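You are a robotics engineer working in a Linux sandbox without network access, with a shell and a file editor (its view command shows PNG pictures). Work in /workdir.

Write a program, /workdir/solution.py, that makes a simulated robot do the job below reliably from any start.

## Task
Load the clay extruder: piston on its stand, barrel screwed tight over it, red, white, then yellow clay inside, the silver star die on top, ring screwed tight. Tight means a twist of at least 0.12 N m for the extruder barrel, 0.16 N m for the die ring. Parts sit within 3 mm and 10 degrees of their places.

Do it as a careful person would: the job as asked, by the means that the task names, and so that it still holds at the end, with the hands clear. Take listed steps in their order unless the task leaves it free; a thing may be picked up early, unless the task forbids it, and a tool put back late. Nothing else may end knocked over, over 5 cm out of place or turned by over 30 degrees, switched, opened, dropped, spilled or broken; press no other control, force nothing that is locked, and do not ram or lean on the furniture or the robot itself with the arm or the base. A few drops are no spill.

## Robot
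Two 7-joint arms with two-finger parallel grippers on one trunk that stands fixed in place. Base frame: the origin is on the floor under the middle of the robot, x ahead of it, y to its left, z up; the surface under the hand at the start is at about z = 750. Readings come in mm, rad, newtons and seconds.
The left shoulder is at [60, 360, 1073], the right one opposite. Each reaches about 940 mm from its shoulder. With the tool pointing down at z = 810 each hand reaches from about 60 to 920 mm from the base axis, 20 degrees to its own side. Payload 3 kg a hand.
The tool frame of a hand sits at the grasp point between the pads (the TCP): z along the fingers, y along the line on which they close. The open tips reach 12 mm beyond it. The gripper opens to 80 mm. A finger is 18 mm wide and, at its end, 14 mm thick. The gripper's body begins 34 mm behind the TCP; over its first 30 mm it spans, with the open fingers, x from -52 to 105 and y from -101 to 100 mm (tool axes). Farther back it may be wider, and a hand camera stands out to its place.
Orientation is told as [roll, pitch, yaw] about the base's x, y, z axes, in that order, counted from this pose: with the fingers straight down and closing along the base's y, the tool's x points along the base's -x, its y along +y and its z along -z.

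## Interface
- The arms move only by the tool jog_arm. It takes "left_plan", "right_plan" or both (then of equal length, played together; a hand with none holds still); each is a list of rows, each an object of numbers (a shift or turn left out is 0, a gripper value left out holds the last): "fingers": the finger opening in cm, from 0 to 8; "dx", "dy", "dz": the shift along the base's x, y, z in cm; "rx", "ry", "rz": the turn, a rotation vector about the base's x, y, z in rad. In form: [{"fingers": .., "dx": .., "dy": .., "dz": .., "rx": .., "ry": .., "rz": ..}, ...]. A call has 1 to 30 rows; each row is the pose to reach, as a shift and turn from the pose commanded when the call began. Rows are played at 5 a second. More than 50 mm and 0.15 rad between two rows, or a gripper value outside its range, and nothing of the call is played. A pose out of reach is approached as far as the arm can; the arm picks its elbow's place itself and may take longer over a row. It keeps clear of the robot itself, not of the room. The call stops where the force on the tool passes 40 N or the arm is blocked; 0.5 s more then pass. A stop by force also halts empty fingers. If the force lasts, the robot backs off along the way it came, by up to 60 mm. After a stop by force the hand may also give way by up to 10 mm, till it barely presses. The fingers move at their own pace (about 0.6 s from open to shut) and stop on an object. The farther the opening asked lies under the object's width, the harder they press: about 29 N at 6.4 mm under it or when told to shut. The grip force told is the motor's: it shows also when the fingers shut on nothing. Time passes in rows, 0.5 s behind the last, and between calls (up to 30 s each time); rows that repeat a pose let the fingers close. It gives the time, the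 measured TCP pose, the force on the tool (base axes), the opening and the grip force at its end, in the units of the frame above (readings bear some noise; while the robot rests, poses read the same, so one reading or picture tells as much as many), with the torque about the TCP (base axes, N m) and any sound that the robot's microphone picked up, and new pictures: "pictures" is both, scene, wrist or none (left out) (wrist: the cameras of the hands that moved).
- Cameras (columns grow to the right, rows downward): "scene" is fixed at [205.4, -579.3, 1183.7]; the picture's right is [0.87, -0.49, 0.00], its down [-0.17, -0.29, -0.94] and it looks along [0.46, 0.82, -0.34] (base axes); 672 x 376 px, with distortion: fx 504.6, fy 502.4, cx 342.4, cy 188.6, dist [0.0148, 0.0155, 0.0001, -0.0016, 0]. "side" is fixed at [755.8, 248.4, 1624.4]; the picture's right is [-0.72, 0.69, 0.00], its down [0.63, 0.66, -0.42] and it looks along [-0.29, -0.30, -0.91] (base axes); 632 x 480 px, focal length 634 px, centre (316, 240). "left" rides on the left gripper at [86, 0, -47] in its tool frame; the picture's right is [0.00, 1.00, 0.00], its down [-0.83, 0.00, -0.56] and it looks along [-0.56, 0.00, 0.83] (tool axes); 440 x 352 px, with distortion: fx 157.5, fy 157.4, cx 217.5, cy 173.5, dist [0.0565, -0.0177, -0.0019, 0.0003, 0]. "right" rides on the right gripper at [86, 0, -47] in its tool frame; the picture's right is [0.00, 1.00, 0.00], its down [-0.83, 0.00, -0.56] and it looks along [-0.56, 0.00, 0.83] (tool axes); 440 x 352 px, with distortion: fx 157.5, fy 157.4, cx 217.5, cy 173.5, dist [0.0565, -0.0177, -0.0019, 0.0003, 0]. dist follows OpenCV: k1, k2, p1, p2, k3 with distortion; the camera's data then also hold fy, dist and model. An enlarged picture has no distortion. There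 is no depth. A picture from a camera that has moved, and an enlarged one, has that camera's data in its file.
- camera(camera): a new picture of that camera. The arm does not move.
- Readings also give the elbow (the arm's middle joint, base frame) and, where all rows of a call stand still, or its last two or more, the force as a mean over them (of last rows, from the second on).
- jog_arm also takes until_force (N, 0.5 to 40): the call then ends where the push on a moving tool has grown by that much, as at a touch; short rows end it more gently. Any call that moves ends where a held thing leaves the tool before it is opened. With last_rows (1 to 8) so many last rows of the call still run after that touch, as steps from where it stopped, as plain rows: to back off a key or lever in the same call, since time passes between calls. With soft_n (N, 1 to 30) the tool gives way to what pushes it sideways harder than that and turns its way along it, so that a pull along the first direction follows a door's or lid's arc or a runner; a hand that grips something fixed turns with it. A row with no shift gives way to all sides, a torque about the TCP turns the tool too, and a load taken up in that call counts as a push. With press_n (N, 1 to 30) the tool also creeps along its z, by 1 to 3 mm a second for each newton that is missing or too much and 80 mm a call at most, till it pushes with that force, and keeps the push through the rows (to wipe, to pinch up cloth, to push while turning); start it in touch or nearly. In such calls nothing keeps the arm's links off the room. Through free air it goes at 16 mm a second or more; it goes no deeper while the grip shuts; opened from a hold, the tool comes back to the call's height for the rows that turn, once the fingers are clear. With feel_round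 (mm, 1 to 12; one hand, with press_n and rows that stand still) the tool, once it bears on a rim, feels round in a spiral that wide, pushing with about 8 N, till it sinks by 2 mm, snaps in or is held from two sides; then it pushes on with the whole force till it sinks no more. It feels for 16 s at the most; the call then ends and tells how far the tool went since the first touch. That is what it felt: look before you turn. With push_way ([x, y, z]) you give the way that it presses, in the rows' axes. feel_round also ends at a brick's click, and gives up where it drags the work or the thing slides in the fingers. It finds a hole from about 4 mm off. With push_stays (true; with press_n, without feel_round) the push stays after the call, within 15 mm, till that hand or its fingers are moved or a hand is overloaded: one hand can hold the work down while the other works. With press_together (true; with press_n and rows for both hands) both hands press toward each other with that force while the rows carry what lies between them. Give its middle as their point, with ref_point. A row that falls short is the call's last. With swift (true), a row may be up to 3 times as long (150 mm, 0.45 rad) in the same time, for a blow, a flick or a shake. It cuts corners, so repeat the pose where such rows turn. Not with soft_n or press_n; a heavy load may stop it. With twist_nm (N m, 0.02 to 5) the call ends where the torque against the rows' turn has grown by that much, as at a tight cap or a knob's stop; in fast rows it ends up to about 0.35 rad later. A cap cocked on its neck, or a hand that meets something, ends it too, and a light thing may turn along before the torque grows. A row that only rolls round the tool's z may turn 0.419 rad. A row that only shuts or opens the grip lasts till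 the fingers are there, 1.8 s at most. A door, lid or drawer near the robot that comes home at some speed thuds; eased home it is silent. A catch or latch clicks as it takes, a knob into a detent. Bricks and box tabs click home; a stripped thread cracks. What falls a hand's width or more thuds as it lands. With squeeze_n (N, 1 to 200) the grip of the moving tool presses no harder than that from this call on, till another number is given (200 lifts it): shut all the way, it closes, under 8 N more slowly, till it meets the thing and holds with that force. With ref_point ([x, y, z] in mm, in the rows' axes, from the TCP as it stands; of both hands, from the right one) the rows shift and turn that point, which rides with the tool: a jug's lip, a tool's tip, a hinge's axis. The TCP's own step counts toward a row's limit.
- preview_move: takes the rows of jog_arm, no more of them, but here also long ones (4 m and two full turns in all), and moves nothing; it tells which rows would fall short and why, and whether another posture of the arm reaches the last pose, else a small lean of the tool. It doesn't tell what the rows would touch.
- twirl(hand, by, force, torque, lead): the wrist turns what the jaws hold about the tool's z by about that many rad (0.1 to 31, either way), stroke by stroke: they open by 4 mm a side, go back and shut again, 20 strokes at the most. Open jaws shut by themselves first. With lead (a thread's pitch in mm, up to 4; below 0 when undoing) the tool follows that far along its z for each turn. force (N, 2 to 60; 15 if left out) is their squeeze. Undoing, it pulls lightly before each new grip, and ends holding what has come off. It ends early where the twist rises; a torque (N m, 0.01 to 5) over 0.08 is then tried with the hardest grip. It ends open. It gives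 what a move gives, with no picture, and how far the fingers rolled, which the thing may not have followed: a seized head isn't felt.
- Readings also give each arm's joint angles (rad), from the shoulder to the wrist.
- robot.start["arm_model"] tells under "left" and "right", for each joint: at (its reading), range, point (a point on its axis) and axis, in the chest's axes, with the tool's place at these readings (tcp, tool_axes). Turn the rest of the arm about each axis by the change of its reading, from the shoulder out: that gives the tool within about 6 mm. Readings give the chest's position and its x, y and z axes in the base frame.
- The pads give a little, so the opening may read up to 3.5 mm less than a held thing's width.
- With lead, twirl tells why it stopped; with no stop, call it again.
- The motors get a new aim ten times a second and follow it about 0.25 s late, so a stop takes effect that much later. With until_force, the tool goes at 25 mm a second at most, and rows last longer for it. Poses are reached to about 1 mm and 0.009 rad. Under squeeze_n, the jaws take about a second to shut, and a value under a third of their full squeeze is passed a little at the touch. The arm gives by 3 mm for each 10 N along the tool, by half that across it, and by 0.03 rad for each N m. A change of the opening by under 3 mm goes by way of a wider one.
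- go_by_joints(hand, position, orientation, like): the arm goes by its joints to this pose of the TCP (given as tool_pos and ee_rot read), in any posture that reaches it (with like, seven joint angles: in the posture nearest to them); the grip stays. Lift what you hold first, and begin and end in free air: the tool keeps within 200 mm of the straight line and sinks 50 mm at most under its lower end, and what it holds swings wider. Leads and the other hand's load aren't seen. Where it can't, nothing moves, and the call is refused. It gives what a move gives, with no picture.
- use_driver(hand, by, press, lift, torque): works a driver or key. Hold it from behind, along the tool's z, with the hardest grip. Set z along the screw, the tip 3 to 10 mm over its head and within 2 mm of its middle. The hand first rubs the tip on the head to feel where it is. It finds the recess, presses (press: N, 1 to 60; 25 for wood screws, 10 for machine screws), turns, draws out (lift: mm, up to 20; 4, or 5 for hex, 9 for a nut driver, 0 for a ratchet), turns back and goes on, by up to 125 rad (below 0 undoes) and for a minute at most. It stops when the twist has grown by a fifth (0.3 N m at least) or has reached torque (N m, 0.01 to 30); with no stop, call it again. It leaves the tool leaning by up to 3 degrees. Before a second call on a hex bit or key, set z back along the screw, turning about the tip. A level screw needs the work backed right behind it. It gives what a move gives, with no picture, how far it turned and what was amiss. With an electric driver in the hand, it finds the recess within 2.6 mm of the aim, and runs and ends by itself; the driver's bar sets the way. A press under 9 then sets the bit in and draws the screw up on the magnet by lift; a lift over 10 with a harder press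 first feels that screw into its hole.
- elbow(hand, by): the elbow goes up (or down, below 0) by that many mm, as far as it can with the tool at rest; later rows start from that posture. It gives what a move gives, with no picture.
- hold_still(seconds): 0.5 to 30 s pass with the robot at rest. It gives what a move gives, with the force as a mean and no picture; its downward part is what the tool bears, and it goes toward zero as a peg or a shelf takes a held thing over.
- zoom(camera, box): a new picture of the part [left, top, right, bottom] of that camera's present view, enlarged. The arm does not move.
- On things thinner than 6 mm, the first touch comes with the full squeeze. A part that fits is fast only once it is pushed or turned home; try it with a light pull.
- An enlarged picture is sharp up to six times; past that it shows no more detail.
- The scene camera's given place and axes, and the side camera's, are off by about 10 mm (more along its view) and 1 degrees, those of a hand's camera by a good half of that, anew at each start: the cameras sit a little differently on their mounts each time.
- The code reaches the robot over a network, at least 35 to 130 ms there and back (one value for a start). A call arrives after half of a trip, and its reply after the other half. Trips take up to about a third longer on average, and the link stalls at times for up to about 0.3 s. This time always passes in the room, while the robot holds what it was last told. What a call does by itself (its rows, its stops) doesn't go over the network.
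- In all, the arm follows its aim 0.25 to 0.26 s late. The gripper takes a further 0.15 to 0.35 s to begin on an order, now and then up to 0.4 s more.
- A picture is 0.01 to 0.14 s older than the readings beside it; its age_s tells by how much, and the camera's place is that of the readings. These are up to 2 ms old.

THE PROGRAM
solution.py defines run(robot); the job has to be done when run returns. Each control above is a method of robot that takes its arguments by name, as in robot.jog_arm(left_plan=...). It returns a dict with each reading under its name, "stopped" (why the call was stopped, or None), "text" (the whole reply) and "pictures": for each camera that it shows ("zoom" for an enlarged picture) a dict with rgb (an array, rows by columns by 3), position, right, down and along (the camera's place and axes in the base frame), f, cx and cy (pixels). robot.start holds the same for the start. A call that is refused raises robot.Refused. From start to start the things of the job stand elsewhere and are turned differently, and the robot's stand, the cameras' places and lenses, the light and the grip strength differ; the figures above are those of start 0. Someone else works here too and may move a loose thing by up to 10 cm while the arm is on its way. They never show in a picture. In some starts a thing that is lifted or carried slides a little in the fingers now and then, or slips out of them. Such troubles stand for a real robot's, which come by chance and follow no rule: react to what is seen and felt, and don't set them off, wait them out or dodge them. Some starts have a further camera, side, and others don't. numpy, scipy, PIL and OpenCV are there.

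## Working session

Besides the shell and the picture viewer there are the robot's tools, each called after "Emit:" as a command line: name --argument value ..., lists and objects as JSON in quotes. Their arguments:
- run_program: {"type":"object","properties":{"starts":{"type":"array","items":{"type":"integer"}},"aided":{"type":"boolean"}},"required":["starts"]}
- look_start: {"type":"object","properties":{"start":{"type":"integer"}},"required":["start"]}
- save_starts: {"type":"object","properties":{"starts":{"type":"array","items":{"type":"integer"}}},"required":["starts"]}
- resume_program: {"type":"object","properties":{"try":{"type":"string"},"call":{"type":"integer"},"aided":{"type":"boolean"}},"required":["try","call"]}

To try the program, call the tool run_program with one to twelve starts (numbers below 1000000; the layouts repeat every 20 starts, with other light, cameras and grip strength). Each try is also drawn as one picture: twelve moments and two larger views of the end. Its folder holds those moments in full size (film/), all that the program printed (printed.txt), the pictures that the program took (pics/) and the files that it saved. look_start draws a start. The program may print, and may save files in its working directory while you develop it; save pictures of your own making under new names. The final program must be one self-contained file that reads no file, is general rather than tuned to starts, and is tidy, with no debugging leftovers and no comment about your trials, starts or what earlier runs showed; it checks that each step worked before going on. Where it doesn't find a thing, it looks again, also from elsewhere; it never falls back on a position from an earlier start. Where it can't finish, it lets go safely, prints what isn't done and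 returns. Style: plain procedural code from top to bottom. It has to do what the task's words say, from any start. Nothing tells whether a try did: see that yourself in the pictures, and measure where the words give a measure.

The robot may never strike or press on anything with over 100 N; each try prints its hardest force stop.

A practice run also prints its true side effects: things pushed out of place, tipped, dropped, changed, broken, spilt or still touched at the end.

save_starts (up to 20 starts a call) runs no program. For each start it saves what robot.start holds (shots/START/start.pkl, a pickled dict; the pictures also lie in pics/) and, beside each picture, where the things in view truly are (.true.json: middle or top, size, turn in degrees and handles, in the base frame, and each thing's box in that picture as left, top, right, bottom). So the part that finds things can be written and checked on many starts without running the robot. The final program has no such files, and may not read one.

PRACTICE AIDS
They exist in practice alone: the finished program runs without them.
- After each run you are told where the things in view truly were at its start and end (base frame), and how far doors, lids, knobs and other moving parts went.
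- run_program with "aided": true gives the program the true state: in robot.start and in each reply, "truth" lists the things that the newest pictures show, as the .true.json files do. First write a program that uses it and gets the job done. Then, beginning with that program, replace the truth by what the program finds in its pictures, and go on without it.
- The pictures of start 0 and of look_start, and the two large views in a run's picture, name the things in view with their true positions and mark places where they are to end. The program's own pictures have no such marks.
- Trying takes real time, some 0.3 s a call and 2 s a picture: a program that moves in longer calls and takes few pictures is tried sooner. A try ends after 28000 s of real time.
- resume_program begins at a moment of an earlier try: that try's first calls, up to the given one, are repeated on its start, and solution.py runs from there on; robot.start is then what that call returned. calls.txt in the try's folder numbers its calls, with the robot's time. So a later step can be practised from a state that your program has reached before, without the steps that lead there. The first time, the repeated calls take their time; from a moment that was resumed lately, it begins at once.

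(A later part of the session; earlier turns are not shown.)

```bash
cd /workdir/dev/src; cat c_fit.py d_find.py
```

```text
# ---------------------------------------------------------------- pictures and outlines

def make_view(hand, picture, tcp, tool):
    """A hand camera's picture with its colour gradients and the pose it was taken from."""
    smooth = cv2.GaussianBlur(np.log(picture['rgb'].astype(np.float32) + 20), (0, 0), 1.0)
    return dict(hand=hand, tcp=tcp, tool=tool, smooth=smooth, f=picture['f'],
                centre=np.array([picture['cx'], picture['cy']]),
                slopes=[cv2.Sobel(smooth, cv2.CV_32F, *order) / 8 for order in ((1, 0), (0, 1))])


def camera_of(view):
    at, axes = mounts[view['hand']]
    return view['tcp'] + view['tool'] @ at, view['tool'] @ axes


def project(view, points):
    eye, axes = camera_of(view)
    rays = (points - eye) @ axes
    return view['centre'] + view['f'] * rays[..., :2] / np.maximum(rays[..., 2:], 1)


def in_picture(view, pixels):
    height, width = view['smooth'].shape[:2]
    return np.all((pixels > 2) & (pixels < [width - 3, height - 3]), axis=-1)


def sample(image, pixels):
    """The image's values at a two-dimensional array of pixel positions."""
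    return cv2.remap(image, pixels.astype(np.float32), None, cv2.INTER_LINEAR)


def circle(radius, height, count):
    angles = np.linspace(0, 2 * np.pi, count, endpoint=False)
    return np.column_stack([radius * np.cos(angles), radius * np.sin(angles), np.full(count, height)])


def on_axis(pose, height):
    return pose[0] + pose[1][:, 2] * height


def tilt_of(pose):
    return np.arccos(np.clip(pose[1][2, 2], -1, 1))


def lowest_point(shape, pose):
    """The height of a shape's lowest point."""
    edges = [*shape['rims'], (0, 0), (0, shape['height'])]
    return min(on_axis(pose, height)[2] - radius * np.sin(tilt_of(pose)) for radius, height in edges)


def resting(shape, spot, tilt, heading):
    """The pose of a thing that rests with its middle over the spot, tilted toward the heading."""
    axes = Rot.from_euler('yz', [tilt, heading]).as_matrix()
    foot = spot - axes[:, 2] * shape['height'] / 2
    return foot + UP * (spot[2] - lowest_point(shape, (foot, axes))), axes


def postures(shape):
    """The tilts and headings in which a part can rest."""
    return [(tilt, heading) for tilt in (0, *shape['tilts'])
            for heading in np.radians(np.arange(0, 360, 360 if tilt in (0, ON_HEAD) else 12))]


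def unhidden(points, eye, bodies):
    """Which points the eye sees past the bodies, each given as (shape, pose)."""
    seen = np.ones(len(points), bool)
    for shape, (foot, axes) in bodies:
        start, ray = (points - foot) @ axes, (eye - points) @ axes + 1e-9
        nearest = -np.sum(start[:, :2] * ray[:, :2], 1) / np.sum(ray[:, :2] ** 2, 1)
        for radius, low, high in shape['walls']:
            ends = (np.array([[low + 0.15], [high - 0.15]]) - start[:, 2]) / ray[:, 2]
            first, last = np.maximum(ends.min(0), 0), np.minimum(ends.max(0), 1)
            passing = start[:, :2] + np.clip(nearest, first, last)[:, None] * ray[:, :2]
            seen &= (last <= first) | (np.hypot(*passing.T) > radius - 0.4)
    return seen


def outline(view, shape, pose, others=()):
    """The visible edge points of a shape, their pixels and the edge normals in the picture."""
    foot, axes = pose
    eye = camera_of(view)[0]
    points = [circle(radius, height, int(5 * radius)) for radius, height in shape['rims']]
    tangents = [np.cross(UP, rim) / np.hypot(*rim[0, :2]) for rim in points]
    x, y, _ = (eye - foot) @ axes
    for radius, low, high in shape['walls']:
        if np.hypot(x, y) > 1.3 * radius and high - low > 4:
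            heights = np.linspace(low + 1, high - 1, int(0.7 * (high - low)))
            for angle in np.arctan2(y, x) + np.array([1, -1]) * np.arccos(radius / np.hypot(x, y)):
                points.append(radius * np.array([np.cos(angle), np.sin(angle), 0]) + np.outer(heights, UP))
                tangents.append(np.tile(UP, (len(heights), 1)))
    points, tangents = foot + np.vstack(points) @ axes.T, np.vstack(tangents) @ axes.T
    pixels = project(view, points)
    along = project(view, points + 0.1 * tangents) - pixels
    normals = along[:, ::-1] * [1, -1] / (np.linalg.norm(along, axis=1)[:, None] + 1e-9)
    seen = in_picture(view, pixels) & unhidden(points, eye, [(shape, pose), *others])
    return points[seen], pixels[seen], normals[seen]


def slopes_at(view, pixels, normals):
    """Gradient strength across and along the outline, at several pixels for each of its points."""
    right, down = (sample(slope, pixels) for slope in view['slopes'])
    a, b = normals[:, None, :1], normals[:, None, 1:]
    return np.linalg.norm(right * a + down * b, axis=-1), np.linalg.norm(down * a - right * b, axis=-1)


def best_shift(view, pixels, normals, reach):
    """The shift, by up to reach pixels, that lays the outline best on the picture's edges."""
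    steps = np.linspace(-reach, reach, 2 * int(min(reach / 1.3, 30)) + 3)
    shifts = np.stack(np.meshgrid(steps, steps), -1).reshape(-1, 2)
    across, along = slopes_at(view, pixels[::2, None] + shifts, normals[::2])
    support = (across ** 2 - along ** 2) / (across ** 2 + along ** 2 + 0.05 ** 2)
    return shifts[support.mean(0).argmax()]


def nearest_edges(view, pixels, normals, reach):
    """For each outline point, how many pixels off the nearest strong edge lies, and its weight."""
    steps = np.arange(-2 * reach - 1, 2 * reach + 1.1, 0.5)
    across, along = slopes_at(view, pixels[:, None] + steps[:, None] * normals[:, None], normals)
    before, middle, after = across[:, :-4], across[:, 2:-2], across[:, 4:]
    peaks = (middle >= across[:, 1:-3]) & (middle > across[:, 3:-1]) & (middle > 1.5 * along[:, 2:-2])
    merit = peaks * middle * np.exp(-0.5 * (steps[2:-2] / reach) ** 2)
    best = np.arange(len(pixels)), merit.argmax(1)
    bend = np.minimum(before[best] - 2 * middle[best] + after[best], -1e-6)
    misses = steps[2:-2][best[1]] + np.clip(0.5 * (before[best] - after[best]) / bend, -0.5, 0.5)
    return misses, np.tanh(merit[best] / 0.04)


def fit(views, shape, pose, spread, search, others=(), calibrate=False):
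    """Move a shape until its outline lies on the edges in the views.

    spread tells how far the pose may be off (sideways, in height, in tilt), search how far to
    look for it. With calibrate, the camera's mount is adjusted too. Returns the pose and the
    share of the outline that is borne out by edges.
    """
    foot, axes = np.array(pose[0], float), pose[1]
    free = [3, 3, 3, 0.03, 0.03, 0.03] if calibrate else [1e-6] * 6
    stiffness = np.maximum([spread[0], spread[0], spread[1], spread[2], spread[2], *free], 1e-6) ** -2.0
    moved = np.zeros(11)
    for turn, reach in enumerate((3, 3, 3, 2, 1.5, 1.5)):
        pivot = foot + axes[:, 2] * min(shape['grip'], shape['height'])
        rows, misses, weights = [], [], []
        for view in views:
            points, pixels, normals = outline(view, shape, (foot, axes), others)
            if len(points) < 20:
                continue
            eye, camera = camera_of(view)
            rays = (points - eye) @ camera
            shift = np.zeros(2)
            if turn < 1 + calibrate:
                shift = best_shift(view, pixels, normals, search * view['f'] / rays[:, 2].mean())
            miss, weight = nearest_edges(view, pixels + shift, normals, reach)
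            pull = np.column_stack([normals, -np.sum(normals * rays[:, :2], 1) / rays[:, 2]])
            pull *= view['f'] / rays[:, 2:]
            push = pull @ camera.T
            rows.append(np.hstack([push, np.cross(points - pivot, push) @ axes[:, :2], -pull, np.cross(pull, rays)]))
            misses.append(miss + normals @ shift)
            weights.append(weight)
        if not rows:
            return pose, 0.0
        rows, misses, weights = np.vstack(rows), np.concatenate(misses), np.concatenate(weights)
        step = np.zeros(11)
        for scale in (100 if turn < 1 + calibrate else 3, 2, 1, 0.7):
            trust = weights / (1 + ((misses - rows @ step) / scale) ** 2) / 4
            step = np.linalg.solve(rows.T * trust @ rows + np.diag(stiffness),
                                   rows.T * trust @ misses - stiffness * moved)
        moved += step
        tilt = Rot.from_rotvec(axes[:, :2] @ step[3:5]).as_matrix()
        foot, axes = pivot + step[:3] + tilt @ (foot - pivot), tilt @ axes
        if calibrate:
            at, camera = mounts[views[0]['hand']]
            mounts[views[0]['hand']] = at + camera @ step[5:8], camera @ Rot.from_rotvec(step[8:]).as_matrix()
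    return (foot, axes), float(np.mean(weights * (np.abs(misses - rows @ step) < 1.5)))


# ---------------------------------------------------------------- finding things

def look(hand, point=None, size=None):
    """An enlarged picture, about size mm high, round the point; without one, the whole view."""
    lens, (tcp, tool), (at, axes) = state['lenses'][hand], measured(hand), mounts[hand]
    limits = np.array(lens['rgb'].shape[1::-1])
    middle, half = limits / 2, limits / 2
    if point is not None:
        ray = (point - tcp - tool @ at) @ tool @ axes
        middle = np.array([lens['cx'], lens['cy']]) + lens['f'] * ray[:2] / ray[2]
        share = size * lens['f'] * np.linalg.norm(ray) / ray[2] ** 2 / limits[1]
        half = limits / 2 * np.clip(share, 1 / 6, 1)
        middle = np.clip(middle, half, limits - half)
    box = [int(value) for value in (*(middle - half), *(middle + half))]
    return make_view(hand, call('zoom', camera=hand, box=box)['pictures']['zoom'], tcp, tool)


def ramp(values, low, high):
    return np.clip((values - low) / (high - low), 0, 1)


def colour_map(view, colour):
    """How well each pixel has the colour, from 0 to 1. The board's wood sets the brightness."""
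    if 'colours' not in view:
        red, green, blue = cv2.split(view['smooth'])
        warm, yellow = red - green, green - blue
        wood = (np.abs(warm - 0.16) < 0.09) & (np.abs(yellow - 0.27) < 0.09)
        light = green - np.median(green[wood] if wood.mean() > 0.03 else green)
        plain = ramp(np.maximum(np.abs(warm), np.abs(yellow)), 0.2, 0.13)
        view['colours'] = dict(
            teal=ramp(warm, -0.1, -0.4) * ramp(yellow, -0.35, -0.15),
            red=ramp(warm, 0.35, 0.6) * ramp(yellow, -0.25, -0.12),
            yellow=ramp(yellow, 0.45, 0.7), dark=ramp(light, -0.15, -0.55),
            white=plain * ramp(light, 0, 0.2), grey=plain * ramp(light, -0.55, -0.35),
            black=plain * ramp(light, -0.3, -0.45),
            edge=ramp(np.linalg.norm(np.dstack(view['slopes']), axis=2), 0.03, 0.07))
    return view['colours'][colour]


def colour_match(view, shape, pose, others=()):
    """How well the picture has the shape's colours where the pose puts them."""
    matches = []
    for radius, height, colour in shape['paint']:
        points = pose[0] + circle(radius, height, 24) @ pose[1].T
        pixels = project(view, points)
        facing = unhidden(points, camera_of(view)[0], [(shape, pose)])
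        seen = facing & in_picture(view, pixels) & unhidden(points, camera_of(view)[0], others)
        if facing.any():
            values = sample(colour_map(view, colour), pixels[None])[0] * seen
            matches.append(np.percentile(values[facing], 60))
    return float(np.mean(matches or 0))


def recognise(views, shape, pose, spread, others=()):
    """Fit a thing near a pose. Returns how sure that is, from 0 to 1, and where it is."""
    pose, share = fit(views, shape, pose, spread, spread[0], others)
    return share * np.mean([colour_match(view, shape, pose, others) for view in views]), pose


def examine(views, shape, spot, others=()):
    """Like recognise, for a part that may rest in any posture at about this spot."""
    spread = 12 + shape['height'] / 3, 8, 0.2
    results = [recognise(views, shape, resting(shape, spot, *posture), spread, others) for posture in postures(shape)]
    score, pose = max(results, key=lambda result: result[0])
    upright = recognise(views, shape, (pose[0], UPRIGHT), (3, 3, 0), others)
    return upright if tilt_of(pose) < 0.2 and upright[0] > score - 0.08 else (score, pose)


def table_grid(centre, height, reach):
    """Points 2 mm apart on a level plane."""
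    xs, ys = (np.arange(-span, span + 1, 2.0) for span in reach)
    return np.stack(np.meshgrid(centre[0] + xs, centre[1] + ys, [height]), -1)[:, :, 0]


def seen_on(view, image, grid, blur):
    """The image as it lies on the grid's plane, blurred by so many mm."""
    return cv2.GaussianBlur(sample(image, project(view, grid)), (0, 0), blur / 2)


def peaks(response, grid, count, least):
    tops = (response == cv2.dilate(response, np.ones((11, 11)))) & (response > least)
    return grid[tops][np.argsort(-response[tops])[:count]]


def edge_directions(view):
    """The products of the picture's gradients, levelled so that faint edges count too."""
    if 'directions' not in view:
        right, down = view['slopes']
        products = np.dstack([(right * right).sum(2), (right * down).sum(2), (down * down).sum(2)])
        view['directions'] = products / (products[..., :1] + products[..., 2:] + 0.06 ** 2)
    return view['directions']


def board_grid():
    return table_grid(world['stand'], board_height(), (230, 340))


def likeness(view, shape, height):
    """How much each point of the board's grid shows the shape's colour, that high, with edges all round."""
    levels = [board_grid() + UP * height * share for share in (0.4, 0.7, 1)]
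    fill = np.mean([seen_on(view, colour_map(view, shape['paint'][0][2]), level, 6) for level in levels], 0)
    xx, xy, yy = cv2.split(seen_on(view, edge_directions(view), levels[-1], 9))
    return fill * np.sqrt(np.abs(xx * yy - xy ** 2))


def board_height():
    return world['stand'][2] - COLLAR_HEIGHT


def assembly():
    """The stand with the parts fitted so far, as one shape with its foot at the collar's top."""
    whole = dict(STAND)
    for part in (PARTS[name] for name in world['fitted']):
        seat = part['seat']
        whole['rims'] = whole['rims'] + [(radius, seat + z) for radius, z in part['rims']]
        whole['walls'] = whole['walls'] + [(radius, seat + low, seat + high) for radius, low, high in part['walls']]
        whole['paint'] = whole['paint'] + [(radius, seat + z, colour) for radius, z, colour in part['paint']]
        whole['height'] = max(whole['height'], seat + part['height'])
    return whole


def stand_body():
    return assembly(), (world['stand'], UPRIGHT)


def sight(views, names):
    """All that looks like one of the named things standing upright: (score, name, view's number, pose)."""
    found, in_front = [], [stand_body()]
    for name in sorted(names, key=lambda name: name != 'barrel'):
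        for number, view in enumerate(views):
            for spot in peaks(likeness(view, THINGS[name], THINGS[name]['height']), board_grid(), 5, 0.008):
                score, pose = recognise([view], THINGS[name], (spot, UPRIGHT), (9, 0, 0), in_front)
                if score > 0.2:
                    found.append((score, name, number, pose))
        found.sort(key=lambda sighting: -sighting[0])
        # The barrel hides what is behind it, and its top looks much like the ring.
        in_front += [(THINGS[name], pose) for score, _, _, pose in found[:1] if name == 'barrel' and score > 0.45]
    return found


def identify(sightings):
    """Give each thing the place that suits it best, no two the same. Returns the poses by name."""
    names, places, scores, poses = list(THINGS), [], {}, {}
    for score, name, number, pose in sightings:
        near = [index for index, place in enumerate(places) if np.linalg.norm(place - pose[0]) < 14]
        if not near:
            places.append(pose[0])
        key = names.index(name), near[0] if near else len(places) - 1
        scores.setdefault(key, {}).setdefault(number, score)
        poses.setdefault(key, pose)
    table = np.zeros((len(names), len(places)))
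    for key, by_view in scores.items():
        table[key] = sum(score ** 4 for score in by_view.values())
    return {names[row]: poses[row, column] for row, column in zip(*linear_sum_assignment(-table))
            if table[row, column] > 0.4 ** 4}


def plate_turn(views):
    """The bearing of the stand's column from its axis, by the outline of the black foot plate."""
    def frame(margin):
        corners = np.array([[-40, -55], [50, -55], [50, 55], [-40, 55]])
        corners = corners + margin * np.sign(corners)
        edge = np.vstack([np.linspace(corners[side - 1], corners[side], 20) for side in range(4)])
        return np.column_stack([edge, np.full(len(edge), 8 - COLLAR_HEIGHT)])
    turns = np.radians(np.arange(-180, 180, 2))
    rotations = Rot.from_euler('z', turns).as_matrix().transpose(0, 2, 1)
    merit = sum(sign * sample(colour_map(view, 'black'), project(view, world['stand'] + frame(margin) @ rotations))
                for view in views for margin, sign in ((-4, 1), (4, -1)))
    return turns[merit.mean(1).argmax()]


def pose_for_view(hand, point, offset, turn, pitch=0.0):
    """Go where the point lies at the offset in the tool frame, turned from the arm's bearing."""
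    pose = dict(yaw=from_shoulder(hand, point)[1] + turn * SIDES[hand], lean=np.array([0, pitch, 0]))
    return point - attitude(pose).apply(TOOL_DOWN @ offset), pose['yaw'], pose['lean']


def find_stand():
    """Find the teal collar over the black plate, from where the hands are and then from elsewhere."""
    for spot in (None, (600, 150), (450, 300), (700, 350)):
        for hand, side in SIDES.items():
            if spot:
                make_room(hand)
                travel(hand, np.array([spot[0], spot[1] * side, TABLE_HEIGHT + 300]), 0.0)
            view = look(hand)
            grid = table_grid((650, 0), world['stand'][2], (400, 600))
            response = seen_on(view, colour_map(view, 'teal'), grid - UP * 8, 10)
            response *= seen_on(view, colour_map(view, 'black'), grid - UP * (COLLAR_HEIGHT - 10), 25) ** 2
            for place in peaks(response, grid, 2, 0.03):
                if confirm_stand(place):
                    return
    raise Setback('the stand is not to be seen')


def confirm_stand(place):
    """Look from nearby whether the stand is at about this place, and note where exactly."""
    hand = nearer_hand(place)
    make_room(hand)
    top = place + UP * assembly()['height']
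    travel(hand, *pose_for_view(hand, top, (60, 0, 100), -1.75))
    view = look(hand, top - UP * 15, 130)
    pose = place, UPRIGHT
    for search_radius in (45, 15):
        pose, share = fit([view], assembly(), pose, (30, 2, 0), search_radius)
    if share < 0.45 or colour_match(view, assembly(), pose) < 0.4:
        return False
    world['stand'] = at_height(pose[0], place[2])
    return True


def calibrate(hand, height_spread):
    """Find how the camera sits on the hand, and the collar's place, from views all round the collar."""
    make_room(hand)
    for _ in range(3):
        views, pose = [], (world['stand'], UPRIGHT)
        for offset, turn, pitch in (((86, 0, 75), -1.75, 0), ((0, 0, 45), -1.75, 0), ((0, 70, 60), 0, 0),
                                    ((0, -60, 70), 0, -0.4), ((0, 0, 45), 1.3, 0)):
            pos, yaw, lean = pose_for_view(hand, world['stand'], offset, turn, pitch)
            if views:
                move(hand, dict(pos=pos, yaw=yaw, lean=lean))
            else:
                travel(hand, pos, yaw, lean)
            views.append(look(hand, pose[0], 75))
            if len(views) > 1:
                pose, share = fit(views, STAND, pose, (10, height_spread, 0), 25, calibrate=True)
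        if share > 0.55 and all(fit([view], STAND, pose, (0, 0, 0), 0)[1] > 0.4 for view in views):
            world['stand'] = pose[0]
            return
        mounts[hand] = CAMERA_AT, CAMERA_AXES
        find_stand()
    raise Setback('the views of the stand do not agree')


def survey(shift=(0, 0)):
    """Map the upright loose things from both sides of the stand. Returns the views and the sightings."""
    middle, views = at_height(world['stand'], board_height()), []
    for hand in sorted(SIDES, key=lambda hand: abs(aims[hand]['pos'][1])):
        make_room(hand)
        travel(hand, middle + [shift[0] - 50, (shift[1] + 125) * SIDES[hand], 235], 0.0)
        views += [look(hand, middle + [-25, across * SIDES[hand], 0], 280) for across in (150, -30)]
    sightings = sight(views, [name for name in THINGS if name not in world['fitted']])
    world['loose'], world['turn'] = identify(sightings), plate_turn(views)
    spots = [world['stand']] + [pose[0] for pose in world['loose'].values()]
    world.setdefault('area', (np.min(spots, 0)[:2], np.max(spots, 0)[:2]))
    return views, sightings


def likely_spots(views, name):
    """Where the part may lie: where it seems to stand, then where its colour shows and nothing else stands."""
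    part, loose = PARTS[name], world['loose']
    responses = [likeness(view, part, min(part['height'], part['girth'])) for view in views]
    response = np.sqrt(np.maximum(*responses[:2]) * np.maximum(*responses[2:])) + 0.1 * np.max(responses, 0)
    known = [world['stand']] + [pose[0] for pose in loose.values()]
    spots = [spot for spot in peaks(response, board_grid(), 12, 0.002)
             if np.linalg.norm((known - spot)[:, :2], axis=1).min() > 18]
    return [loose[other][0] for other in [name] if other in loose] + spots[:3] + [
        loose[other][0] for other in look_alikes(name) if other in loose]


def look_alikes(name):
    colour = THINGS[name]['paint'][0][2]
    return [other for other, shape in THINGS.items()
            if other != name and other not in world['fitted'] and shape['paint'][0][2] == colour]


def study(name, spot):
    """Look at a spot from three sides, never from behind the parts' area. Returns the part's pose if it is there."""
    hand, part = nearer_hand(spot), PARTS[name]
    make_room(hand)
    views = []
    for offset in ((-50, 0, 220), (40, 110 * SIDES[hand], 220), (86, 0, 220)):
        pos, yaw, lean = pose_for_view(hand, spot, offset, -1.75)
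        pos[0] = min(pos[0], world['area'][1][0])
        travel(hand, pos, yaw, lean)
        views.append(look(hand, spot + 10 * UP, 110 + part['height']))
    score, pose = examine(views, part, spot, [stand_body()])
    middle = at_height(on_axis(pose, part['height'] / 2), lowest_point(part, pose))
    rivals = [recognise(views, THINGS[other], (middle, UPRIGHT), (20, 0, 0), [stand_body()])
              for other in look_alikes(name)]
    overlapping = [rival for rival, (foot, _) in rivals if np.linalg.norm(foot - middle) < 18]
    return pose if score > max([0.45, *overlapping]) else None


def search(name):
    """Find a part wherever and however it lies, looking from more places while it is missing."""
    for shift in ((0, 0), (-70, 90), (50, -70)):
        views, sightings = survey(shift)
        for spot in likely_spots(views, name):
            pose = study(name, spot) if from_shoulder(nearer_hand(spot), spot)[0] < REACH else None
            if pose:
                middle = on_axis(pose, PARTS[name]['height'] / 2)
                rest = [seen for seen in sightings if seen[1] != name and np.hypot(*(seen[3][0] - middle)[:2]) > 14]
                world['loose'] = {**identify(rest), name: pose}
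                return
    raise Setback(f'the {name} is not to be seen')
```

```bash
cd /workdir/dev; cat debug.py z.py z2.py ed.py tl.py resume.py w.py; ls ../runs | tail -5
```

```text
# ======== development only ========
import pickle as _pk, time as _time, copy as _copy, sys as _sys, traceback as _tb
np.set_printoptions(precision=2,suppress=True,linewidth=200)
_LOG=open('log.txt','w'); _VIEWS=[]; _SNAP={}; _N=[0]; _T0=_time.time(); _pr=print
def _log(*a): _pr(*a,file=_LOG); _LOG.flush()
def print(*a):
    _log('PRINT',*a)
    if not str(a[0]).startswith('INSPECT'): _pr(f"[{_N[0]} {state['now'].get('time_s')}]",*a)
def _where():
    f=_sys._getframe(2); names=[]
    while f:
        n=f.f_code.co_name
        if n not in('play','attempt','move','run','_run','<module>','_call','_look','_fit','<genexpr>','<listcomp>','load','fit_part','_wrapped') and f.f_globals is globals(): names.append(n)
        f=f.f_back
    return '<'.join(names[:3])
_call0=call
def _call(name,**kw):
    r=_call0(name,**kw); _N[0]+=1
    if name=='jog_arm':
        h='left' if 'left_plan' in kw else 'right'; n=state['now']
        opts={k:v for k,v in kw.items() if not k.endswith('_plan')}
        heard=[l[:160] for l in r['text'].split('\n') if 'heard' in l or 'out of reach' in l]
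        _log(_N[0],n['time_s'],_where(),h[0].upper(),len(kw[h+'_plan']),kw[h+'_plan'][0].get('fingers',''),opts or '','pos',n[h+'_tool_pos'],'rot',n[h+'_ee_rot'],'F',r.get(h+'_mean force',n[h+'_force']),'M',n[h+'_moment'],'w',n[h+'_width'],n[h+'_finger_force'],'j',np.round(n[h+'_joint angles'],1).tolist(),(r['stopped'] or '')[:110],*heard)
    elif name!='zoom': _log(_N[0],name,kw,r['text'][:300].replace('\n',' | '))
    return r
call=_call
_mv0=make_view
def make_view(hand,picture,tcp,tool):
    v=_mv0(hand,picture,tcp,tool); v['n']=_N[0]
    _VIEWS.append(dict(n=_N[0],hand=hand,tcp=tcp,tool=tool,where=_where(),png=cv2.imencode('.png',picture['rgb'])[1],pic={k:x for k,x in picture.items() if k!='rgb'},world=_copy.deepcopy(world),mounts=_copy.deepcopy(mounts),width=state['now'][hand+'_width'],truth=state['now'].get('truth'),fits=[]))
    return v
_fit0=fit
def _fit(views,shape,pose,spread,search,others=(),calibrate=False):
    p,q=_fit0(views,shape,pose,spread,search,others,calibrate); w=_where()
    if 'identify' not in w and 'sight' not in w and 'examine' not in w:
        _log('     fit',[v['n'] for v in views],w,'at',p[0],'d',p[0]-pose[0],'tilt',np.degrees(p[1][:2,2]),'q',round(q,2))
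        if calibrate: m=mounts[views[0]['hand']]; _log('     mount',m[0],Rot.from_matrix(CAMERA_AXES.T@m[1]).as_rotvec()*1000)
        for v in views:
            for d in _VIEWS:
                if d['n']==v['n']: d['fits'].append((w,shape,p,list(others),q,_copy.deepcopy(mounts)))
    return p,q
fit=_fit
_id0=identify
def identify(*a,**k):
    r=_id0(*a,**k); _log('     identify',{n:(p[0].round(1).tolist(),round(float(p[1][2,2]),2)) for n,p in r.items()}); return r
_ex0=examine
def examine(views,shape,spot,others=()):
    q,p=_ex0(views,shape,spot,others); _log('     examine',[v['n'] for v in views],'at',p[0],'axis',p[1][:,2],'q',round(q,2))
    for d in _VIEWS:
        if d['n'] in [v['n'] for v in views]: d['fits'].append(('examine',shape,p,list(others),q,_copy.deepcopy(mounts)))
    return q,p
_st0=study
def study(name,spot):
    p=_st0(name,spot); _log('     STUDY',name,spot.round(0),'->',None if p is None else (on_axis(p,PARTS[name]['height']/2).round(1),p[1][:,2])); return p
_hs0=height_over_seat
def height_over_seat(views,name):
    r=_hs0(views,name); _log('     SEAT',name,r); return r
_load0=load
def load(name):
    _SNAP[name]=dict(n=_N[0],world=_copy.deepcopy(world),mounts=_copy.deepcopy(mounts),aims=_copy.deepcopy(aims),state={k:v for k,v in state.items() if k not in('robot','now')},now={k:v for k,v in state['now'].items() if k!='pictures'})
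    _log('======',name,'call',_N[0],'wall',round(_time.time()-_T0)); return _load0(name)
_run0=run
def run(robot):
    try: _run0(robot)
    except Exception: _pr(_tb.format_exc()); _log(_tb.format_exc())
    finally:
        _log('wall',round(_time.time()-_T0)); _pk.dump(dict(views=_VIEWS,snap=_SNAP),open('debug.pkl','wb'))
_pg0=plan_grasp
def plan_grasp(name):
    t=_time.time(); h,w=_pg0(name); _log('     PLAN',name,h,{k:round(float(v),2) for k,v in w.items()},'tilt',round(float(tilt_of(world['loose'][name])),2),'cpu',round(_time.time()-t,1)); return h,w

_insert0=insert; _DROPPED=set(); _RNG=[None]
def insert(hand,name):
    if _RNG[0] is None: _RNG[0]=np.random.default_rng(int(abs(state['robot'].start['left_tool_pos'][0])*10))
    rng=_RNG[0]
    if name not in _DROPPED:
        _DROPPED.add(name)
        if rng.random()<0.45:
            here=aims[hand]['pos']; f=rng.choice([0,0,rng.uniform(0,0.7)])
            h=here[2]+(safe_height()-here[2])*(1 if f else rng.uniform(0.2,1))
            move(hand,dict(pos=at_height(here,h)),dict(pos=at_height(here+(world['stand']-here)*f,h)))
            move(hand,fingers=PARTS[name]['girth']+6,rest=2); move(hand,fingers=0,rest=2)
            print('DROP',name,'from',round(h-here[2]),'f',round(float(f),1))
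    return _insert0(hand,name)

_insert0=insert; _DROPPED=set(); _RNG=[None]
def insert(hand,name):
    if _RNG[0] is None: _RNG[0]=np.random.default_rng(int(abs(state['robot'].start['left_tool_pos'][0])*10))
    rng=_RNG[0]
    if name not in _DROPPED:
        _DROPPED.add(name)
        if rng.random()<0.55 and name!='barrel':
            a=rng.choice([-1,1])*rng.uniform(1.3,2.6); r=rng.uniform(36,44)+(name=='ring')*5
            spot=at_height(world['stand']+[r*np.cos(a),r*np.sin(a),0],board_height()+11+PARTS[name]['grip']+2)
            points=obstacles(name); best=None
            for dz in range(0,160,6):
                c=[]
                for yaw in np.arange(*yaw_range(hand,spot),0.1):
                    for pitch in (0,-0.25,-0.42):
                        p=dict(pos=spot+UP*dz,yaw=yaw,lean=np.array([0,pitch,0]))
                        c.append((clearance(hand_boxes(hand,PARTS[name]['girth']+7),p,points)-0.1*abs(pitch),yaw,pitch))
                if max(c)[0]>0.12: break
            _,yaw,pitch=max(c); make_room(hand)
            travel(hand,at_height(spot,max(safe_height(),spot[2]+dz)),yaw,np.array([0,pitch,0]))
            attempt(hand,dict(pos=spot+UP*dz),step=5,until_force=6)
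            move(hand,fingers=PARTS[name]['girth']+6,rest=2); move(hand,dict(pos=at_height(spot,safe_height()+10))); move(hand,fingers=0,rest=2)
            print('DROP',name,'from',dz,'r',round(r))
    return _insert0(hand,name)
def sub(p,a,b,cnt=1):
    p='/workdir/dev/src/'+p; s=open(p).read(); assert a in s,(p,a); open(p,'w').write(s.replace(a,b) if cnt==0 else s.replace(a,b,cnt))
def between(p,a,b,new):
    p='/workdir/dev/src/'+p; s=open(p).read(); i=s.index(a); j=s.index(b,i) if b else len(s); open(p,'w').write(s[:i]+new+s[j:])
import pickle,sys,os,glob,time
import cv2,numpy as np
np.set_printoptions(precision=2,suppress=True,linewidth=190)
HERE=os.path.dirname(os.path.abspath(__file__))
for f in sorted(glob.glob(HERE+'/src/*.py')): exec(compile(open(f).read(),f,'exec'))
def nominal():
    for h in SIDES: mounts[h]=(CAMERA_AT.copy(),CAMERA_AXES.copy())
nominal()
def oldview(d):
    v=make_view(d['hand'],d['pic'],np.array(d['pos']),Rot.from_euler('xyz',d['rot']).as_matrix()@TOOL_DOWN); v['rgb']=d['pic']['rgb']; v['name']=d['name']; return v
def draw(v,items,k=2,text=None,crop=None):
    im=cv2.resize(v['rgb'][:,:,::-1],None,fx=k,fy=k,interpolation=cv2.INTER_CUBIC)
    for it in items:
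        for u in outline(v,*it)[1]: cv2.circle(im,tuple(np.round(((u+.5)*k-.5)*16).astype(int)),12,(255,0,255),-1,cv2.LINE_AA,4)
    if text: cv2.putText(im,text,(3,15),0,0.5,(0,0,255),1)
    return im
def sheet(ims,out,cols):
    ims=list(ims)
    H=max(i.shape[0] for i in ims);W=max(i.shape[1] for i in ims)
    ims=[np.pad(i,((0,H-i.shape[0]),(0,W-i.shape[1]),(0,0))) for i in ims]
    while len(ims)%cols: ims.append(ims[0]*0)
    cv2.imwrite(out,np.vstack([np.hstack(ims[i:i+cols]) for i in range(0,len(ims),cols)]))
def load_run(name):
    return pickle.load(open(f'{HERE}/../runs/{name}/debug.pkl','rb'))
def restore(d):
    import copy
    world.clear(); world.update(copy.deepcopy(d['world'])); mounts.update(copy.deepcopy(d['mounts']))
def rview(d):
    pic=dict(d['pic'],rgb=cv2.imdecode(d['png'],1))
    v=make_view(d['hand'],pic,d['tcp'],d['tool']); v['rgb']=pic['rgb']; v['n']=d['n']; return v
def by_n(D,n): return [d for d in D['views'] if d['n']==n][0]
def show(run,ns,out='/workdir/view/v.png',k=1,cols=3,fits=True):
    D=load_run(run); ims=[]
    for n in ns:
        d=by_n(D,n); restore(d); v=rview(d); items=[]
        if fits and d['fits']:
            seen=set()
            for w,shape,p,others,q,m in sorted(d['fits'],key=lambda f:-f[4]):
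                key=shape['height']
                if key not in seen: seen.add(key); items.append((shape,p,others)); mounts.update(m)
        ims.append(draw(v,items,k,f"{n} {d['where'][:40]}"))
    sheet(ims,out,cols)
def brief(truth):
    return '; '.join(f"{t['name'].split()[-1] if 'die' not in t['name'] else t['name']} {np.round(t['centre'],1).tolist()}" for t in truth or [] if any(k in t['name'] for k in('piston','slug','die','barrel','stand')))
if __name__=='__main__':
    show(sys.argv[1],[int(a) for a in sys.argv[2].split(',')],k=float(sys.argv[3]) if len(sys.argv)>3 else 1,cols=int(sys.argv[4]) if len(sys.argv)>4 else 3,fits=len(sys.argv)<6)


def restore_from(run_name, n):
    """Development: take world and mounts from the newest view at or before call n."""
    D=_pk.load(open(f'/workdir/runs/{run_name}/debug.pkl','rb'))
    d=[d for d in D['views'] if d['n']<=n][-1]; s=next(iter(D['snap'].values()))
    state.update(s['state']); world.update(d['world']); mounts.update(d['mounts']); _N[0]=n
    return D
def resume(robot, run_name, n):
    state.update(robot=robot, now=dict(robot.start))
    D=restore_from(run_name,n)
    for hand in SIDES: aim_as_measured(hand)
    return D

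def _run0(robot):
    resume(robot,'033_start116',66)
    world['loose'].pop('barrel',None)
    try:
        for name in list(PARTS)[1:3]: load(name)
    except Setback as e: print('FAILED',e)
    withdraw()
035_start207
035_start208
035_start209
035_start210
035_start211
```

```bash
cd /workdir/runs; for s in 209 210; do echo == $s; cat 035_start$s/printed.txt | cut -c1-160 | head -30; grep -E "PLAN|STUDY|measure_closely" 035_start$s/log.txt | cut -c1-200 | head -40; done
```

```text
== 209
[46 82.0] DROP piston from 12 r 43
[47 85.7] Setback with the piston: the fingers are 0.0 mm apart
[75 144.7] Setback with the piston: the piston is not as it was seen
[99 196.4] Setback with the piston: the piston is not as it was seen
[123 246.7] Setback with the piston: the piston is not as it was seen
[147 297.9] Setback with the piston: the piston is not as it was seen
[173 353.2] Setback with the piston: the piston is not as it was seen
[197 403.7] Setback with the piston: the piston is not as it was seen
[221 453.7] Setback with the piston: the piston is not as it was seen
[246 508.8] Setback with the piston: the piston is not as it was seen
[271 560.3] Setback with the piston: the piston is not as it was seen
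[295 610.7] Setback with the piston: the piston is not as it was seen
[320 663.8] Setback with the piston: the piston is not as it was seen
[344 712.9] Setback with the piston: the piston is not as it was seen
[368 763.2] Setback with the piston: the piston is not as it was seen
[394 818.5] Setback with the piston: the piston is not as it was seen
[418 866.9] Setback with the piston: the piston is not as it was seen
[418 866.9] Not done: piston, barrel, red clay, white clay, yellow clay, star die, ring (the piston could not be fitted).
     PLAN piston right {'yaw': 2.28, 'skew': 0.0, 'shift': 0.0, 'pitch': 0.0, 'waist': 7.0, 'width': 21.8, 'span': 21.8, 'opening': 31.8} tilt 0.0 cpu 1.3
     fit [38] recognise<measure_closely<pick at [ 684.85 -162.11  759.8 ] d [ 0.4  -0.52 -0.17] tilt [ 0. -0.] q 0.9
     fit [38] recognise<measure_closely<pick at [ 685.41 -162.78  759.96] d [ 0.96 -1.18  0.  ] tilt [ 0. -0.] q 0.57
     fit [38] recognise<measure_closely<pick at [ 684.86 -162.17  773.96] d [ 0.4  -0.57  0.  ] tilt [ 0. -0.] q 0.58
     STUDY piston [687.  -7. 760.] -> (array([680.6, -11.9, 779.4]), array([-0.,  0.,  1.]))
     PLAN piston left {'yaw': -1.94, 'skew': 0.0, 'shift': 0.0, 'pitch': 0.6, 'waist': 7.0, 'width': 21.8, 'span': 21.8, 'opening': 31.8} tilt 0.0 cpu 0.9
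     fit [75] recognise<measure_closely<pick at [680.94 -12.71 771.29] d [ 0.37 -0.79 -1.08] tilt [-0.  0.] q 0.56
     fit [75] recognise<measure_closely<pick at [681.12 -11.98 772.37] d [ 0.54 -0.06  0.  ] tilt [-0.  0.] q 0.54
     fit [75] recognise<measure_closely<pick at [681.19 -12.36 786.37] d [ 0.62 -0.44 -0.  ] tilt [0. 0.] q 0.56
     STUDY piston [688.  -8. 760.] -> (array([680.7, -11.8, 779.1]), array([ 0., -0.,  1.]))
     PLAN piston left {'yaw': -1.84, 'skew': 0.0, 'shift': 0.0, 'pitch': 0.6, 'waist': 7.0, 'width': 21.8, 'span': 21.8, 'opening': 31.8} tilt 0.0 cpu 0.9
     fit [99] recognise<measure_closely<pick at [680.71 -12.3  771.53] d [ 0.05 -0.48 -0.61] tilt [0. 0.] q 0.68
     fit [99] recognise<measure_closely<pick at [680.66 -11.7  772.13] d [0.01 0.12 0.  ] tilt [-0.  0.] q 0.57
     fit [99] recognise<measure_closely<pick at [680.8  -12.1  786.13] d [ 0.15 -0.28 -0.  ] tilt [-0.  0.] q 0.64
     STUDY piston [687.  -7. 760.] -> (array([680.9, -11.5, 779. ]), array([-0., -0.,  1.]))
     PLAN piston left {'yaw': -1.94, 'skew': 0.0, 'shift': 0.0, 'pitch': 0.6, 'waist': 7.0, 'width': 21.8, 'span': 21.8, 'opening': 31.8} tilt 0.0 cpu 1.0
     fit [123] recognise<measure_closely<pick at [680.91 -12.61 771.73] d [ 0.01 -1.14 -0.25] tilt [-0.  0.] q 0.57
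     fit [123] recognise<measure_closely<pick at [680.86 -12.1  771.98] d [-0.04 -0.63  0.  ] tilt [-0.  0.] q 0.53
     fit [123] recognise<measure_closely<pick at [680.96 -12.52 785.98] d [ 0.06 -1.05 -0.  ] tilt [0. 0.] q 0.51
     STUDY piston [688.  -7. 760.] -> (array([680.6, -11.7, 778.7]), array([-0., -0.,  1.]))
     PLAN piston left {'yaw': -1.94, 'skew': 0.0, 'shift': 0.0, 'pitch': 0.6, 'waist': 7.0, 'width': 21.8, 'span': 21.8, 'opening': 31.8} tilt 0.0 cpu 1.1
     fit [147] recognise<measure_closely<pick at [680.74 -12.58 771.47] d [ 0.15 -0.93 -0.22] tilt [-0.  0.] q 0.59
     fit [147] recognise<measure_closely<pick at [680.68 -12.12 771.69] d [ 0.09 -0.47  0.  ] tilt [-0.  0.] q 0.51
     fit [147] recognise<measure_closely<pick at [680.78 -12.52 785.69] d [ 0.19 -0.86 -0.  ] tilt [ 0. -0.] q 0.55
     STUDY piston [687.  -7. 760.] -> (array([680.6, -11.7, 779. ]), array([-0., -0.,  1.]))
     PLAN piston left {'yaw': -1.94, 'skew': 0.0, 'shift': 0.0, 'pitch': 0.6, 'waist': 7.0, 'width': 21.8, 'span': 21.8, 'opening': 31.8} tilt 0.0 cpu 1.2
     fit [173] recognise<measure_closely<pick at [681.16 -12.66 771.58] d [ 0.51 -0.92 -0.45] tilt [-0. -0.] q 0.58
     fit [173] recognise<measure_closely<pick at [681.14 -12.1  772.03] d [ 0.5  -0.36  0.  ] tilt [-0. -0.] q 0.55
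     fit [173] recognise<measure_closely<pick at [681.25 -12.51 786.03] d [ 0.6  -0.77 -0.  ] tilt [ 0. -0.] q 0.57
     STUDY piston [688.  -7. 760.] -> (array([680.7, -11.9, 779.1]), array([-0., -0.,  1.]))
     PLAN piston left {'yaw': -1.84, 'skew': 0.0, 'shift': 0.0, 'pitch': 0.6, 'waist': 7.0, 'width': 21.8, 'span': 21.8, 'opening': 31.8} tilt 0.0 cpu 0.9
     fit [197] recognise<measure_closely<pick at [680.89 -12.68 771.46] d [ 0.19 -0.8  -0.65] tilt [-0.  0.] q 0.61
     fit [197] recognise<measure_closely<pick at [680.85 -12.09 772.11] d [ 0.16 -0.21  0.  ] tilt [-0.  0.] q 0.5
     fit [197] recognise<measure_closely<pick at [680.99 -12.46 786.11] d [ 0.3  -0.58 -0.  ] tilt [0. 0.] q 0.6
     STUDY piston [688.  -8. 760.] -> (array([680.6, -11.8, 779.3]), array([-0., -0.,  1.]))
     PLAN piston left {'yaw': -1.84, 'skew': 0.0, 'shift': 0.0, 'pitch': 0.6, 'waist': 7.0, 'width': 21.8, 'span': 21.8, 'opening': 31.8} tilt 0.0 cpu 1.0
     fit [221] recognise<measure_closely<pick at [680.8  -12.49 771.54] d [ 0.18 -0.68 -0.77] tilt [-0.  0.] q 0.64
     fit [221] recognise<measure_closely<pick at [680.78 -11.83 772.31] d [ 0.16 -0.02  0.  ] tilt [-0. -0.] q 0.53
     fit [221] recognise<measure_closely<pick at [680.94 -12.23 786.31] d [ 0.32 -0.42 -0.  ] tilt [0. 0.] q 0.6
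     STUDY piston [688.  -7. 760.] -> (array([680.8, -11.8, 778.8]), array([-0., -0.,  1.]))
== 210
[37 65.2] Setback with the piston: the piston is not as it was seen
[64 120.6] Setback with the piston: the fingers meet something on their way to the piston
[91 181.2] Setback with the piston: the fingers meet something on their way to the piston
[115 236.3] Setback with the piston: the piston is not as it was seen
[148 311.8] DROP piston from 12 r 42
[149 315.8] Setback with the piston: the fingers are 0.2 mm apart
[175 375.5] Setback with the piston: the piston is not as it was seen
[200 430.4] Setback with the piston: the piston is not as it was seen
[225 486.6] Setback with the piston: the piston is not as it was seen
[249 538.6] Setback with the piston: the piston is not as it was seen
[273 591.3] Setback with the piston: the piston is not as it was seen
[299 646.3] Setback with the piston: the piston is not as it was seen
[323 698.4] Setback with the piston: the piston is not as it was seen
[347 751.6] Setback with the piston: the piston is not as it was seen
[372 805.9] Setback with the piston: the piston is not as it was seen
[397 858.9] Setback with the piston: the piston is not as it was seen
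[421 909.9] Setback with the piston: the piston is not as it was seen
[421 909.9] Not done: piston, barrel, red clay, white clay, yellow clay, star die, ring (the piston could not be fitted).
     PLAN piston left {'yaw': -2.64, 'skew': 0.0, 'shift': 0.0, 'pitch': 0.0, 'waist': 7.0, 'width': 21.8, 'span': 21.8, 'opening': 31.8} tilt 0.0 cpu 0.8
     fit [37] recognise<measure_closely<pick at [617.23  20.24 758.98] d [ 5.53 -8.04 -0.83] tilt [-0.  0.] q 0.14
     fit [37] recognise<measure_closely<pick at [623.15  25.31 759.81] d [11.45 -2.97  0.  ] tilt [-0.  0.] q 0.11
     fit [37] recognise<measure_closely<pick at [618.37  21.31 773.81] d [ 6.67 -6.97  0.  ] tilt [-0. -0.] q 0.14
     STUDY piston [634.   4. 760.] -> (array([632.3,   5.5, 767.1]), array([ 0., -0.,  1.]))
     PLAN piston right {'yaw': 0.84, 'skew': 0.0, 'shift': 0.0, 'pitch': 0.0, 'waist': 7.0, 'width': 21.8, 'span': 21.8, 'opening': 31.8} tilt 0.0 cpu 1.2
     fit [63] recognise<measure_closely<pick at [632.77   5.38 759.68] d [ 0.47 -0.08 -0.41] tilt [-0. -0.] q 0.91
     fit [63] recognise<measure_closely<pick at [631.98   4.6  760.09] d [-0.33 -0.86  0.  ] tilt [-0. -0.] q 0.54
     fit [63] recognise<measure_closely<pick at [632.62   5.17 774.09] d [ 0.31 -0.28  0.  ] tilt [-0. -0.] q 0.62
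     STUDY piston [634.   4. 760.] -> (array([632.4,   5. , 766.7]), array([0., 0., 1.]))
     PLAN piston left {'yaw': 0.85, 'skew': 0.0, 'shift': 0.0, 'pitch': 0.0, 'waist': 7.0, 'width': 21.8, 'span': 21.8, 'opening': 31.8} tilt 0.0 cpu 1.2
     fit [90] recognise<measure_closely<pick at [632.74   5.7  759.63] d [ 0.32  0.7  -0.07] tilt [0. 0.] q 0.91
     fit [90] recognise<measure_closely<pick at [631.27   3.83 759.7 ] d [-1.15 -1.17  0.  ] tilt [ 0. -0.] q 0.54
     fit [90] recognise<measure_closely<pick at [632.78   5.72 773.7 ] d [0.36 0.72 0.  ] tilt [-0. -0.] q 0.6
     STUDY piston [634.   5. 760.] -> (array([632.5,   5.3, 767.6]), array([-0., -0.,  1.]))
     PLAN piston left {'yaw': 0.25, 'skew': 0.0, 'shift': 0.0, 'pitch': -0.42, 'waist': 7.0, 'width': 21.8, 'span': 21.8, 'opening': 31.8} tilt 0.0 cpu 1.1
     fit [115] recognise<measure_closely<pick at [632.07   5.13 760.06] d [-0.43 -0.2  -0.52] tilt [-0. -0.] q 0.75
     fit [115] recognise<measure_closely<pick at [629.1    4.26 760.59] d [-3.39 -1.07 -0.  ] tilt [-0. -0.] q 0.44
     fit [115] recognise<measure_closely<pick at [631.54   4.95 774.59] d [-0.95 -0.38  0.  ] tilt [0. 0.] q 0.46
     STUDY piston [633.   5. 760.] -> (array([632.6,   5.3, 767.6]), array([-0., -0.,  1.]))
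     PLAN piston right {'yaw': 0.24, 'skew': 0.0, 'shift': 0.0, 'pitch': -0.2, 'waist': 7.0, 'width': 21.8, 'span': 21.8, 'opening': 31.8} tilt 0.0 cpu 1.2
     fit [140] recognise<measure_closely<pick at [632.09   5.16 760.12] d [-0.47 -0.17 -0.47] tilt [-0. -0.] q 0.8
     fit [140] recognise<measure_closely<pick at [629.89   4.61 760.59] d [-2.68 -0.73  0.  ] tilt [-0. -0.] q 0.56
     fit [140] recognise<measure_closely<pick at [631.74   5.07 774.59] d [-0.83 -0.27  0.  ] tilt [0. 0.] q 0.52
     STUDY piston [694. -10. 760.] -> (array([686.1, -12.8, 778.5]), array([-0., -0.,  1.]))
     PLAN piston left {'yaw': -1.93, 'skew': 0.0, 'shift': 0.0, 'pitch': 0.6, 'waist': 7.0, 'width': 21.8, 'span': 21.8, 'opening': 31.8} tilt 0.0 cpu 0.9
     fit [175] recognise<measure_closely<pick at [685.68 -14.41 771.3 ] d [-0.42 -1.63 -0.22] tilt [-0. -0.] q 0.6
     fit [175] recognise<measure_closely<pick at [685.76 -13.89 771.53] d [-0.35 -1.12  0.  ] tilt [-0. -0.] q 0.78
     fit [175] recognise<measure_closely<pick at [685.74 -14.31 785.53] d [-0.36 -1.53 -0.  ] tilt [-0. -0.] q 0.72
     STUDY piston [693. -10. 760.] -> (array([686. , -13.2, 779. ]), array([-0., -0.,  1.]))
     PLAN piston left {'yaw': -1.94, 'skew': 0.0, 'shift': 0.0, 'pitch': 0.6, 'waist': 7.0, 'width': 21.8, 'span': 21.8, 'opening': 31.8} tilt 0.0 cpu 1.0
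     fit [200] recognise<measure_closely<pick at [685.88 -14.68 771.47] d [-0.1  -1.49 -0.51] tilt [-0. -0.] q 0.64
     fit [200] recognise<measure_closely<pick at [686.01 -14.05 771.97] d [ 0.04 -0.86  0.  ] tilt [-0. -0.] q 0.81
     fit [200] recognise<measure_closely<pick at [685.98 -14.45 785.97] d [ 0.01 -1.26 -0.  ] tilt [-0. -0.] q 0.75
     STUDY piston [693. -10. 760.] -> (array([685.8, -13.3, 778.9]), array([-0., -0.,  1.]))
     PLAN piston left {'yaw': -1.94, 'skew': 0.0, 'shift': 0.0, 'pitch': 0.6, 'waist': 7.0, 'width': 21.8, 'span': 21.8, 'opening': 31.8} tilt 0.0 cpu 1.2
     fit [225] recognise<measure_closely<pick at [685.98 -14.7  771.43] d [ 0.21 -1.4  -0.5 ] tilt [-0. -0.] q 0.54
     fit [225] recognise<measure_closely<pick at [686.06 -14.09 771.93] d [ 0.29 -0.79  0.  ] tilt [-0. -0.] q 0.7
     fit [225] recognise<measure_closely<pick at [686.07 -14.48 785.93] d [ 0.3  -1.18 -0.  ] tilt [-0. -0.] q 0.63
     STUDY piston [694. -10. 760.] -> (array([685.9, -13.4, 778.9]), array([-0., -0.,  1.]))
```

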